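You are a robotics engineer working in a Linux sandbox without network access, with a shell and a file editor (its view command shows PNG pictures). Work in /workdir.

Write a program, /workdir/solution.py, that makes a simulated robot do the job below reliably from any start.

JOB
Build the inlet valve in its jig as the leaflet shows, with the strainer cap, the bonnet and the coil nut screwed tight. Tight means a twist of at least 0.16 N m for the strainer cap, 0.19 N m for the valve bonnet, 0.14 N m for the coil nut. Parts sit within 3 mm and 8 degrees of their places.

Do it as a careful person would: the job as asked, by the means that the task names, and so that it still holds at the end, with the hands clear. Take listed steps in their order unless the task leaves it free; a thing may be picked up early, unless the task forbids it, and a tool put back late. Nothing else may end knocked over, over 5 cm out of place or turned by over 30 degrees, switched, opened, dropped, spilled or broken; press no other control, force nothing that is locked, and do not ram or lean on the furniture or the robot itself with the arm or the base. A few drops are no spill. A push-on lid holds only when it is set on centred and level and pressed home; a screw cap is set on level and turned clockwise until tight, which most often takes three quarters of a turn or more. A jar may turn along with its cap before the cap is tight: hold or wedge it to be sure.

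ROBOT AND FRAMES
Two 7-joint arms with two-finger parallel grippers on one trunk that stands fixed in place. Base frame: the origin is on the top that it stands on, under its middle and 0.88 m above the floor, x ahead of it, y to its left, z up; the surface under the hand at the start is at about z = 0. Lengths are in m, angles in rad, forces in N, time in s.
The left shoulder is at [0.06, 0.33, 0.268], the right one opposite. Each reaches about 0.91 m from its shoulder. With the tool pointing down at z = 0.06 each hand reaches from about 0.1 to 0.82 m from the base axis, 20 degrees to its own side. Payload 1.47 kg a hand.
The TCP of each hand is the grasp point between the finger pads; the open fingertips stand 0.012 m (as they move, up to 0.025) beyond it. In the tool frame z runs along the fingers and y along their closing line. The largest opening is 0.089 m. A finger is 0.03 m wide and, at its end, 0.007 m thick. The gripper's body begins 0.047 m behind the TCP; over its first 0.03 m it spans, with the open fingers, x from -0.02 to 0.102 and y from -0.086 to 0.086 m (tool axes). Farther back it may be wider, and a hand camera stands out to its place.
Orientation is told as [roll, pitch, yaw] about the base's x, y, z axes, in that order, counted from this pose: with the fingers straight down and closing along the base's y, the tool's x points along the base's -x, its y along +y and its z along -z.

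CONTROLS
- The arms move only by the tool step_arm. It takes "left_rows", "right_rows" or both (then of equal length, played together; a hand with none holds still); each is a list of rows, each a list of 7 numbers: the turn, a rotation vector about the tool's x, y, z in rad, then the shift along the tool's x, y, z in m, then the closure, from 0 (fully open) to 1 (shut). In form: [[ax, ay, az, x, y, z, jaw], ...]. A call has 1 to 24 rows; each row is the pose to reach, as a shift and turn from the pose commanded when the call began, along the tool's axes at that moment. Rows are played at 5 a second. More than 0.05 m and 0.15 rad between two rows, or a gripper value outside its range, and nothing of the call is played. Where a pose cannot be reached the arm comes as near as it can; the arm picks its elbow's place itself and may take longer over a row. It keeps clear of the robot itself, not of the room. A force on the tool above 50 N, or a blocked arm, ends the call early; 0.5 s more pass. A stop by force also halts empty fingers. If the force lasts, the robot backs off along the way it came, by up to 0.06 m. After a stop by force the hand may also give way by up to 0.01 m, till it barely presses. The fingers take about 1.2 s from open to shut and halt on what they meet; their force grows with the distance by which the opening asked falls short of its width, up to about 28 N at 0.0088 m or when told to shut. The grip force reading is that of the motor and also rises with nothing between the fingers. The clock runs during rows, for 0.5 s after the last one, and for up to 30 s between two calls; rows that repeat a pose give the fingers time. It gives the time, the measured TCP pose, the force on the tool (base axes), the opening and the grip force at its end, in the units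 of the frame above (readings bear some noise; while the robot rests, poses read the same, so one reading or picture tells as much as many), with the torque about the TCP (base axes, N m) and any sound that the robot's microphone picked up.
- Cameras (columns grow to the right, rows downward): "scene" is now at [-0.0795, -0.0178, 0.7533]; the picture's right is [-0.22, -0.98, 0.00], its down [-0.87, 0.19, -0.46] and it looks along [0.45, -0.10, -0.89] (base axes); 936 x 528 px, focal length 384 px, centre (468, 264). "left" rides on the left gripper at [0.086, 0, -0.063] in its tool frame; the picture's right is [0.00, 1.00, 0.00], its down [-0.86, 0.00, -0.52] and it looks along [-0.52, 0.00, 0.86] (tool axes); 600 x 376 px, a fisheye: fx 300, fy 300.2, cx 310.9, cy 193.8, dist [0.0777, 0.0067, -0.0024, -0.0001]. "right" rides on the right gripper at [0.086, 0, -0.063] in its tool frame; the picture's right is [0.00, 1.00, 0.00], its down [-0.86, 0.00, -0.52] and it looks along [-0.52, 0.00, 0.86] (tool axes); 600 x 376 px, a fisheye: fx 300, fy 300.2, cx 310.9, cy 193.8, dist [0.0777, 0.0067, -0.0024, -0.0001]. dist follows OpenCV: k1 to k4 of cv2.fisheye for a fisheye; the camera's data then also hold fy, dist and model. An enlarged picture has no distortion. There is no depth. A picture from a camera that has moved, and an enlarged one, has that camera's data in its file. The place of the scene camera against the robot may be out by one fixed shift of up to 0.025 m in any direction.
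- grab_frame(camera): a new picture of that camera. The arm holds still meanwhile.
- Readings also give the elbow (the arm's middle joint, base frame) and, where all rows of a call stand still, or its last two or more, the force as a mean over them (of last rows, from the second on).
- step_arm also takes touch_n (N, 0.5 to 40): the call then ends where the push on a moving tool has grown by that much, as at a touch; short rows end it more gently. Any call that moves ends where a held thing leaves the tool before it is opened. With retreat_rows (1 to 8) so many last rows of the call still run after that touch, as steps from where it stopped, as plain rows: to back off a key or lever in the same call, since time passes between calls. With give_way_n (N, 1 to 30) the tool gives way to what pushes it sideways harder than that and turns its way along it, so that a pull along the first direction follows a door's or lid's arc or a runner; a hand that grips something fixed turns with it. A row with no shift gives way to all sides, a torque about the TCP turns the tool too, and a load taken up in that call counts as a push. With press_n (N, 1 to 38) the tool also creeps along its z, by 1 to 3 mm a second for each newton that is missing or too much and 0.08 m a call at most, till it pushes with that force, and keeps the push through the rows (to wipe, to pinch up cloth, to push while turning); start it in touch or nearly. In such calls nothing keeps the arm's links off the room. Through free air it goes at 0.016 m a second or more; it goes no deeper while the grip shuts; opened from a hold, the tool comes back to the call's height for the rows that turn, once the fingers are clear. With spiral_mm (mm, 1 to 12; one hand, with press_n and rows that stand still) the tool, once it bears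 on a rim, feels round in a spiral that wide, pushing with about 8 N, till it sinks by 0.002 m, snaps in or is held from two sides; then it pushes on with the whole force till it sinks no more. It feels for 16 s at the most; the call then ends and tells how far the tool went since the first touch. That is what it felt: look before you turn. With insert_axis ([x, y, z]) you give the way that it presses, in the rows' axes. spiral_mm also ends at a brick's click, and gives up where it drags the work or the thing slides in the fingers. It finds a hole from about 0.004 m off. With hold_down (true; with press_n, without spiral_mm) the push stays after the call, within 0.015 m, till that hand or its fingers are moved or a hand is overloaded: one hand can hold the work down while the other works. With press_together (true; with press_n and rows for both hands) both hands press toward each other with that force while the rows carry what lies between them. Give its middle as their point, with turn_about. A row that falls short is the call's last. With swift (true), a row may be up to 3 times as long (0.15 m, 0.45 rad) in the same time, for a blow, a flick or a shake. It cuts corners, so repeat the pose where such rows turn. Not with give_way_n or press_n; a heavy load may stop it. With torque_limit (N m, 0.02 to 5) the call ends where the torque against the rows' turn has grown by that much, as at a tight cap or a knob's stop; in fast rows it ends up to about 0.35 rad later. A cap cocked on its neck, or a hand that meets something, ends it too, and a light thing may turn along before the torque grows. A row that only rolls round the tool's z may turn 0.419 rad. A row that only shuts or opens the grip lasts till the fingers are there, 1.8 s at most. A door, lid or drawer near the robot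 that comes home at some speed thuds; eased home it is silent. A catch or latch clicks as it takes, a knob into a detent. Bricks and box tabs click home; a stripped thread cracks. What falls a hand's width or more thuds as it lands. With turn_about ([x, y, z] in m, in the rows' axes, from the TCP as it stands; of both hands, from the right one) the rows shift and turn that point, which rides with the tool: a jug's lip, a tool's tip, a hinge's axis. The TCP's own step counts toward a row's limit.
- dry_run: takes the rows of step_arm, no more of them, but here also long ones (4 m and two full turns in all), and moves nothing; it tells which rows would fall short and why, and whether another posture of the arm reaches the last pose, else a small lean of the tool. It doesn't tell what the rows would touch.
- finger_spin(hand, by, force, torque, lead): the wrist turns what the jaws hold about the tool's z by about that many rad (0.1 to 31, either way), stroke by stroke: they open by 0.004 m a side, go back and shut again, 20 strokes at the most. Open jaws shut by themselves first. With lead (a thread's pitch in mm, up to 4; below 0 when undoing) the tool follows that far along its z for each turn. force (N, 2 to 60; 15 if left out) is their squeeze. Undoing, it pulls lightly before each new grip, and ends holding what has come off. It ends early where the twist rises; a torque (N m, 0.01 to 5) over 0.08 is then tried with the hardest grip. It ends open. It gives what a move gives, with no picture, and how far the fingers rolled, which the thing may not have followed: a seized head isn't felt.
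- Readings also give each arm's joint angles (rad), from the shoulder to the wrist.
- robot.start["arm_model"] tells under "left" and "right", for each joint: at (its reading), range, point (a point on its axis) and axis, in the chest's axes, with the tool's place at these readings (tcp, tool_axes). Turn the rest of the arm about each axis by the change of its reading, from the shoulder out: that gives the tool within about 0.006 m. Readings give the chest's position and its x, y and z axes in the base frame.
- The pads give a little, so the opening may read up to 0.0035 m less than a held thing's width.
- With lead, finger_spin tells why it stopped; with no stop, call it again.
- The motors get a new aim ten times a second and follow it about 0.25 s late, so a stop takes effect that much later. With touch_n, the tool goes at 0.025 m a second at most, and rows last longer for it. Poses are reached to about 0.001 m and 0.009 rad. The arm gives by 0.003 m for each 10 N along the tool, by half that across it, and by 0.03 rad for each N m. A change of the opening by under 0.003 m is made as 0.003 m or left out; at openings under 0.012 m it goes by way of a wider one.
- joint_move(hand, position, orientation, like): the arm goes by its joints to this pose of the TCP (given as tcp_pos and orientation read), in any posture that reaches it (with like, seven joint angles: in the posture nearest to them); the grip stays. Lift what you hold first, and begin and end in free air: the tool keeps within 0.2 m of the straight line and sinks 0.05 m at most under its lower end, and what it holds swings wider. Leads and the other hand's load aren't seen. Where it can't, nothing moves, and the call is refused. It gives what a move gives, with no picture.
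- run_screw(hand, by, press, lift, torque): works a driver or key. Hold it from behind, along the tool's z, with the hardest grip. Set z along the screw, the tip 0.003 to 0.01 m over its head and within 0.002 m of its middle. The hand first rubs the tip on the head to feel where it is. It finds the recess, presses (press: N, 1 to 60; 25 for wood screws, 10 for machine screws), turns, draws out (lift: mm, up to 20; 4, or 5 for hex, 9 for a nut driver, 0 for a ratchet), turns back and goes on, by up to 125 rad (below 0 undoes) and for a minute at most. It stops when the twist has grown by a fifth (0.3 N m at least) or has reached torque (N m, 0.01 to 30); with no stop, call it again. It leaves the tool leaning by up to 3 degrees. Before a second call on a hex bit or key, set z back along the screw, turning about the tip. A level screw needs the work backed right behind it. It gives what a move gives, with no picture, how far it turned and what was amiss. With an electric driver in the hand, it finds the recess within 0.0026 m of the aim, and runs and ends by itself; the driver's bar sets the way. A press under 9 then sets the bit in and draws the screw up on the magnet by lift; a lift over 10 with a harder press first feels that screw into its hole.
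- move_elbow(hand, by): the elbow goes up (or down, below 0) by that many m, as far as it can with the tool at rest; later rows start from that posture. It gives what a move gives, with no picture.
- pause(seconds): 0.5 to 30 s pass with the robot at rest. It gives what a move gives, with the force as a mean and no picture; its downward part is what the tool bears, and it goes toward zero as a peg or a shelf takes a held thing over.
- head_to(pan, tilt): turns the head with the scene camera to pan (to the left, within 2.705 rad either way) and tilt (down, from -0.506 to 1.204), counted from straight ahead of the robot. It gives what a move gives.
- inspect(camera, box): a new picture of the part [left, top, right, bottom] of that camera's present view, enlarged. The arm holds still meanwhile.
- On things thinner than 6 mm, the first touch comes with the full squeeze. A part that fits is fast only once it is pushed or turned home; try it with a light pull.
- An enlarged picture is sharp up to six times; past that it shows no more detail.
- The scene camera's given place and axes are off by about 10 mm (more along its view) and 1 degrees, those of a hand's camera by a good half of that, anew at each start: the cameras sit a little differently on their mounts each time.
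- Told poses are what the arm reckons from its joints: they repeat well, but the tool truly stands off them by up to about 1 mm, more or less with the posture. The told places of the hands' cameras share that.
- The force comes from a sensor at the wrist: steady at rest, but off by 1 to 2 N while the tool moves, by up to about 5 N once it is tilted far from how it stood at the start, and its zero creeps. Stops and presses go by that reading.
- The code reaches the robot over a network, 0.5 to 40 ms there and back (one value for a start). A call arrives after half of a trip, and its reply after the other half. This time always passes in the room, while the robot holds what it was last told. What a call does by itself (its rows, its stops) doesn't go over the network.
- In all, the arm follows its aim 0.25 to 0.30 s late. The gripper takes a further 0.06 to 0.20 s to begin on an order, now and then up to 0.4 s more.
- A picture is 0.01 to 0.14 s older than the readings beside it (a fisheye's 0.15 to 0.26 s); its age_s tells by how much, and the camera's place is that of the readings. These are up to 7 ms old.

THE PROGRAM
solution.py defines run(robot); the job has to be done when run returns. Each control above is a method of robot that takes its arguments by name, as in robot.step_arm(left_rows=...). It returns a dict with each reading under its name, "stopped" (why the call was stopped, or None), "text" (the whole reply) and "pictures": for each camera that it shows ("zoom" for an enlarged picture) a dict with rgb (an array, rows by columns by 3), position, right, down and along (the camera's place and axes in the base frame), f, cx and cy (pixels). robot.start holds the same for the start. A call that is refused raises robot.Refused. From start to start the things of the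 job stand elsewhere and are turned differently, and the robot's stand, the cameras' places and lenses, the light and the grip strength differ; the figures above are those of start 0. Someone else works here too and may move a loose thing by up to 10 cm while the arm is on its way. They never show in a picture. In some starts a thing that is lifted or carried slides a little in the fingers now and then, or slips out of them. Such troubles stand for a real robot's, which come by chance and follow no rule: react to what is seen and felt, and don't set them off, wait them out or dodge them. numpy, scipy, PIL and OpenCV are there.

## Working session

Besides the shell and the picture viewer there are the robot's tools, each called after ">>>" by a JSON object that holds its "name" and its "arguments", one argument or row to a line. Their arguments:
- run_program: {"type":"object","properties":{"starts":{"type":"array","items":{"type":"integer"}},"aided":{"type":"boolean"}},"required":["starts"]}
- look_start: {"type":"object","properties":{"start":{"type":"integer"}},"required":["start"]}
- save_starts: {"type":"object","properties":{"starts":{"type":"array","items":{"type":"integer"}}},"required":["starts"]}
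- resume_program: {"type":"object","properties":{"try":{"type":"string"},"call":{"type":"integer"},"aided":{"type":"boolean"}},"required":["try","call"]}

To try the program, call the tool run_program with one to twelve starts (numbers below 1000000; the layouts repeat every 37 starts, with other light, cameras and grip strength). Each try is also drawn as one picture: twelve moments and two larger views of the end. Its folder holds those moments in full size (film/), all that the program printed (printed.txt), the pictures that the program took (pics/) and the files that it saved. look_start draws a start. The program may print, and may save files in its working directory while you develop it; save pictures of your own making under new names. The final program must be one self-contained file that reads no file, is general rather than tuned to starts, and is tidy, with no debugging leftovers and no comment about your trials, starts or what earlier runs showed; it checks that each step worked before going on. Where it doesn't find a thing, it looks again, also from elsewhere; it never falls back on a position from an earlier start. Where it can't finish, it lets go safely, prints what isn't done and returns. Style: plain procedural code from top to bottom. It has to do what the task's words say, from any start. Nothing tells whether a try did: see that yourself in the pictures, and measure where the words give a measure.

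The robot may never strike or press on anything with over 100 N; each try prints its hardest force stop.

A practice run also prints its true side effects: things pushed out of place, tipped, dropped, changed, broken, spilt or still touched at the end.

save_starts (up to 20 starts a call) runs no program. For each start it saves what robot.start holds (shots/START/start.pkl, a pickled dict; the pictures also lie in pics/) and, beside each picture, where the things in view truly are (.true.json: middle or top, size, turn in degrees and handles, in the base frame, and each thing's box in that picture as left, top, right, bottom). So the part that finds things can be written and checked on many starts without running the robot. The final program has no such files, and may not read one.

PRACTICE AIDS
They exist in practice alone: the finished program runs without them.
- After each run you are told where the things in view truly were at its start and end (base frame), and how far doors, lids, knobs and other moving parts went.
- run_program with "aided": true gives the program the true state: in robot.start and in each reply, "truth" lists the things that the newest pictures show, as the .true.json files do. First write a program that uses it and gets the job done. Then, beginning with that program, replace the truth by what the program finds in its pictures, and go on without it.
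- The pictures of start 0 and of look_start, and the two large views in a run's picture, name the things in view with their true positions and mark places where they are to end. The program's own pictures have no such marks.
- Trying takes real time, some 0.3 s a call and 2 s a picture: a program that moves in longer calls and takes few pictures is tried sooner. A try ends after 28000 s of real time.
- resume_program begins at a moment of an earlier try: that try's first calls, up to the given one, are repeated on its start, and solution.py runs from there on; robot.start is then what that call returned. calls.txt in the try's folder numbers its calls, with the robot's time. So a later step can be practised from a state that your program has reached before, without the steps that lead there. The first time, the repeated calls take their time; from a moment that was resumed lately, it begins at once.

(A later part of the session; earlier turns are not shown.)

View /tmp/m2040.png

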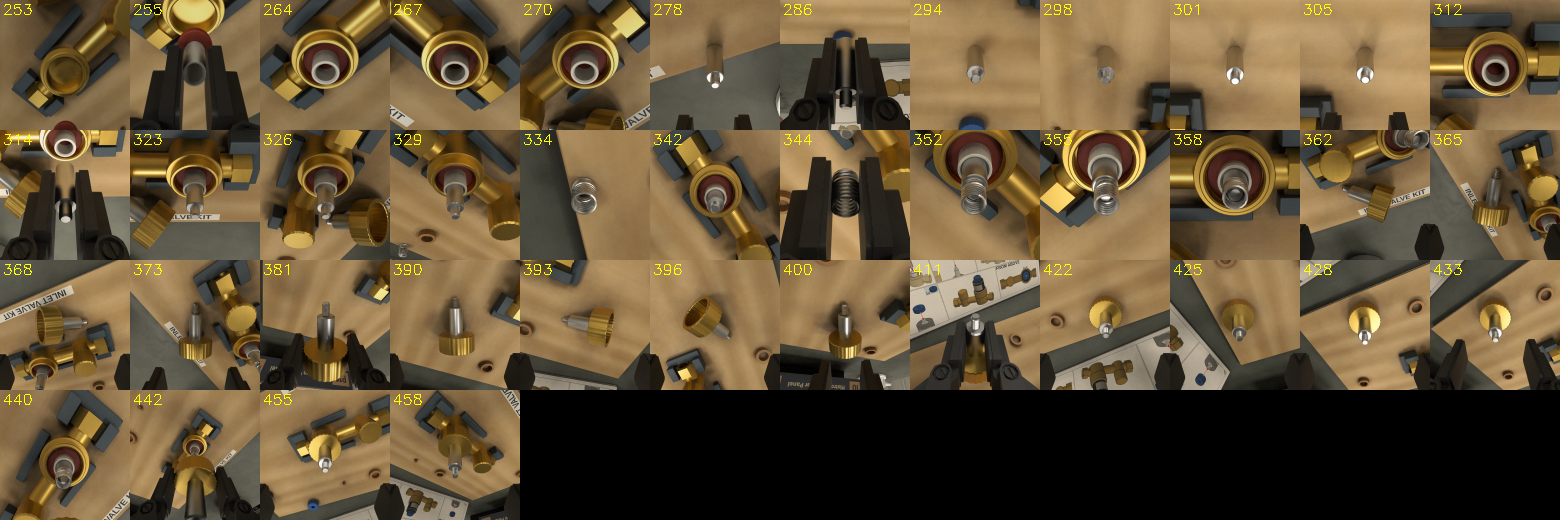

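View /tmp/ends.png

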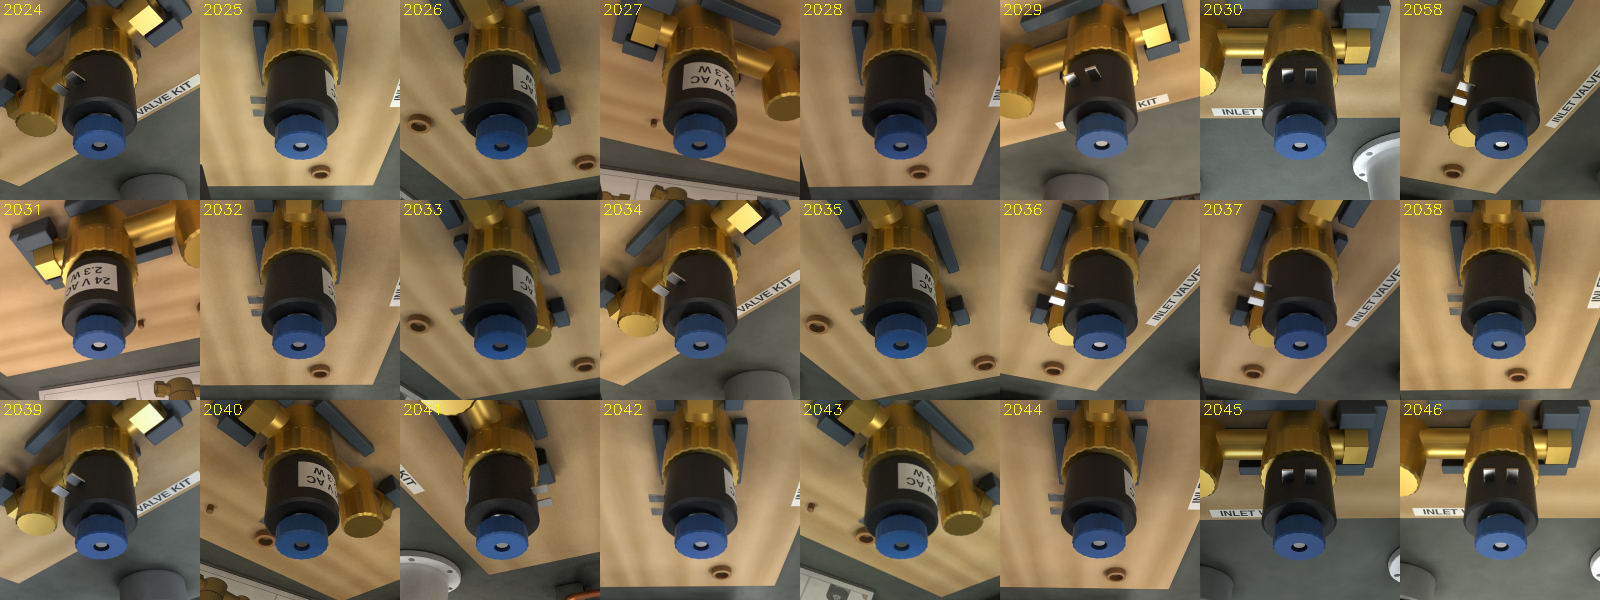

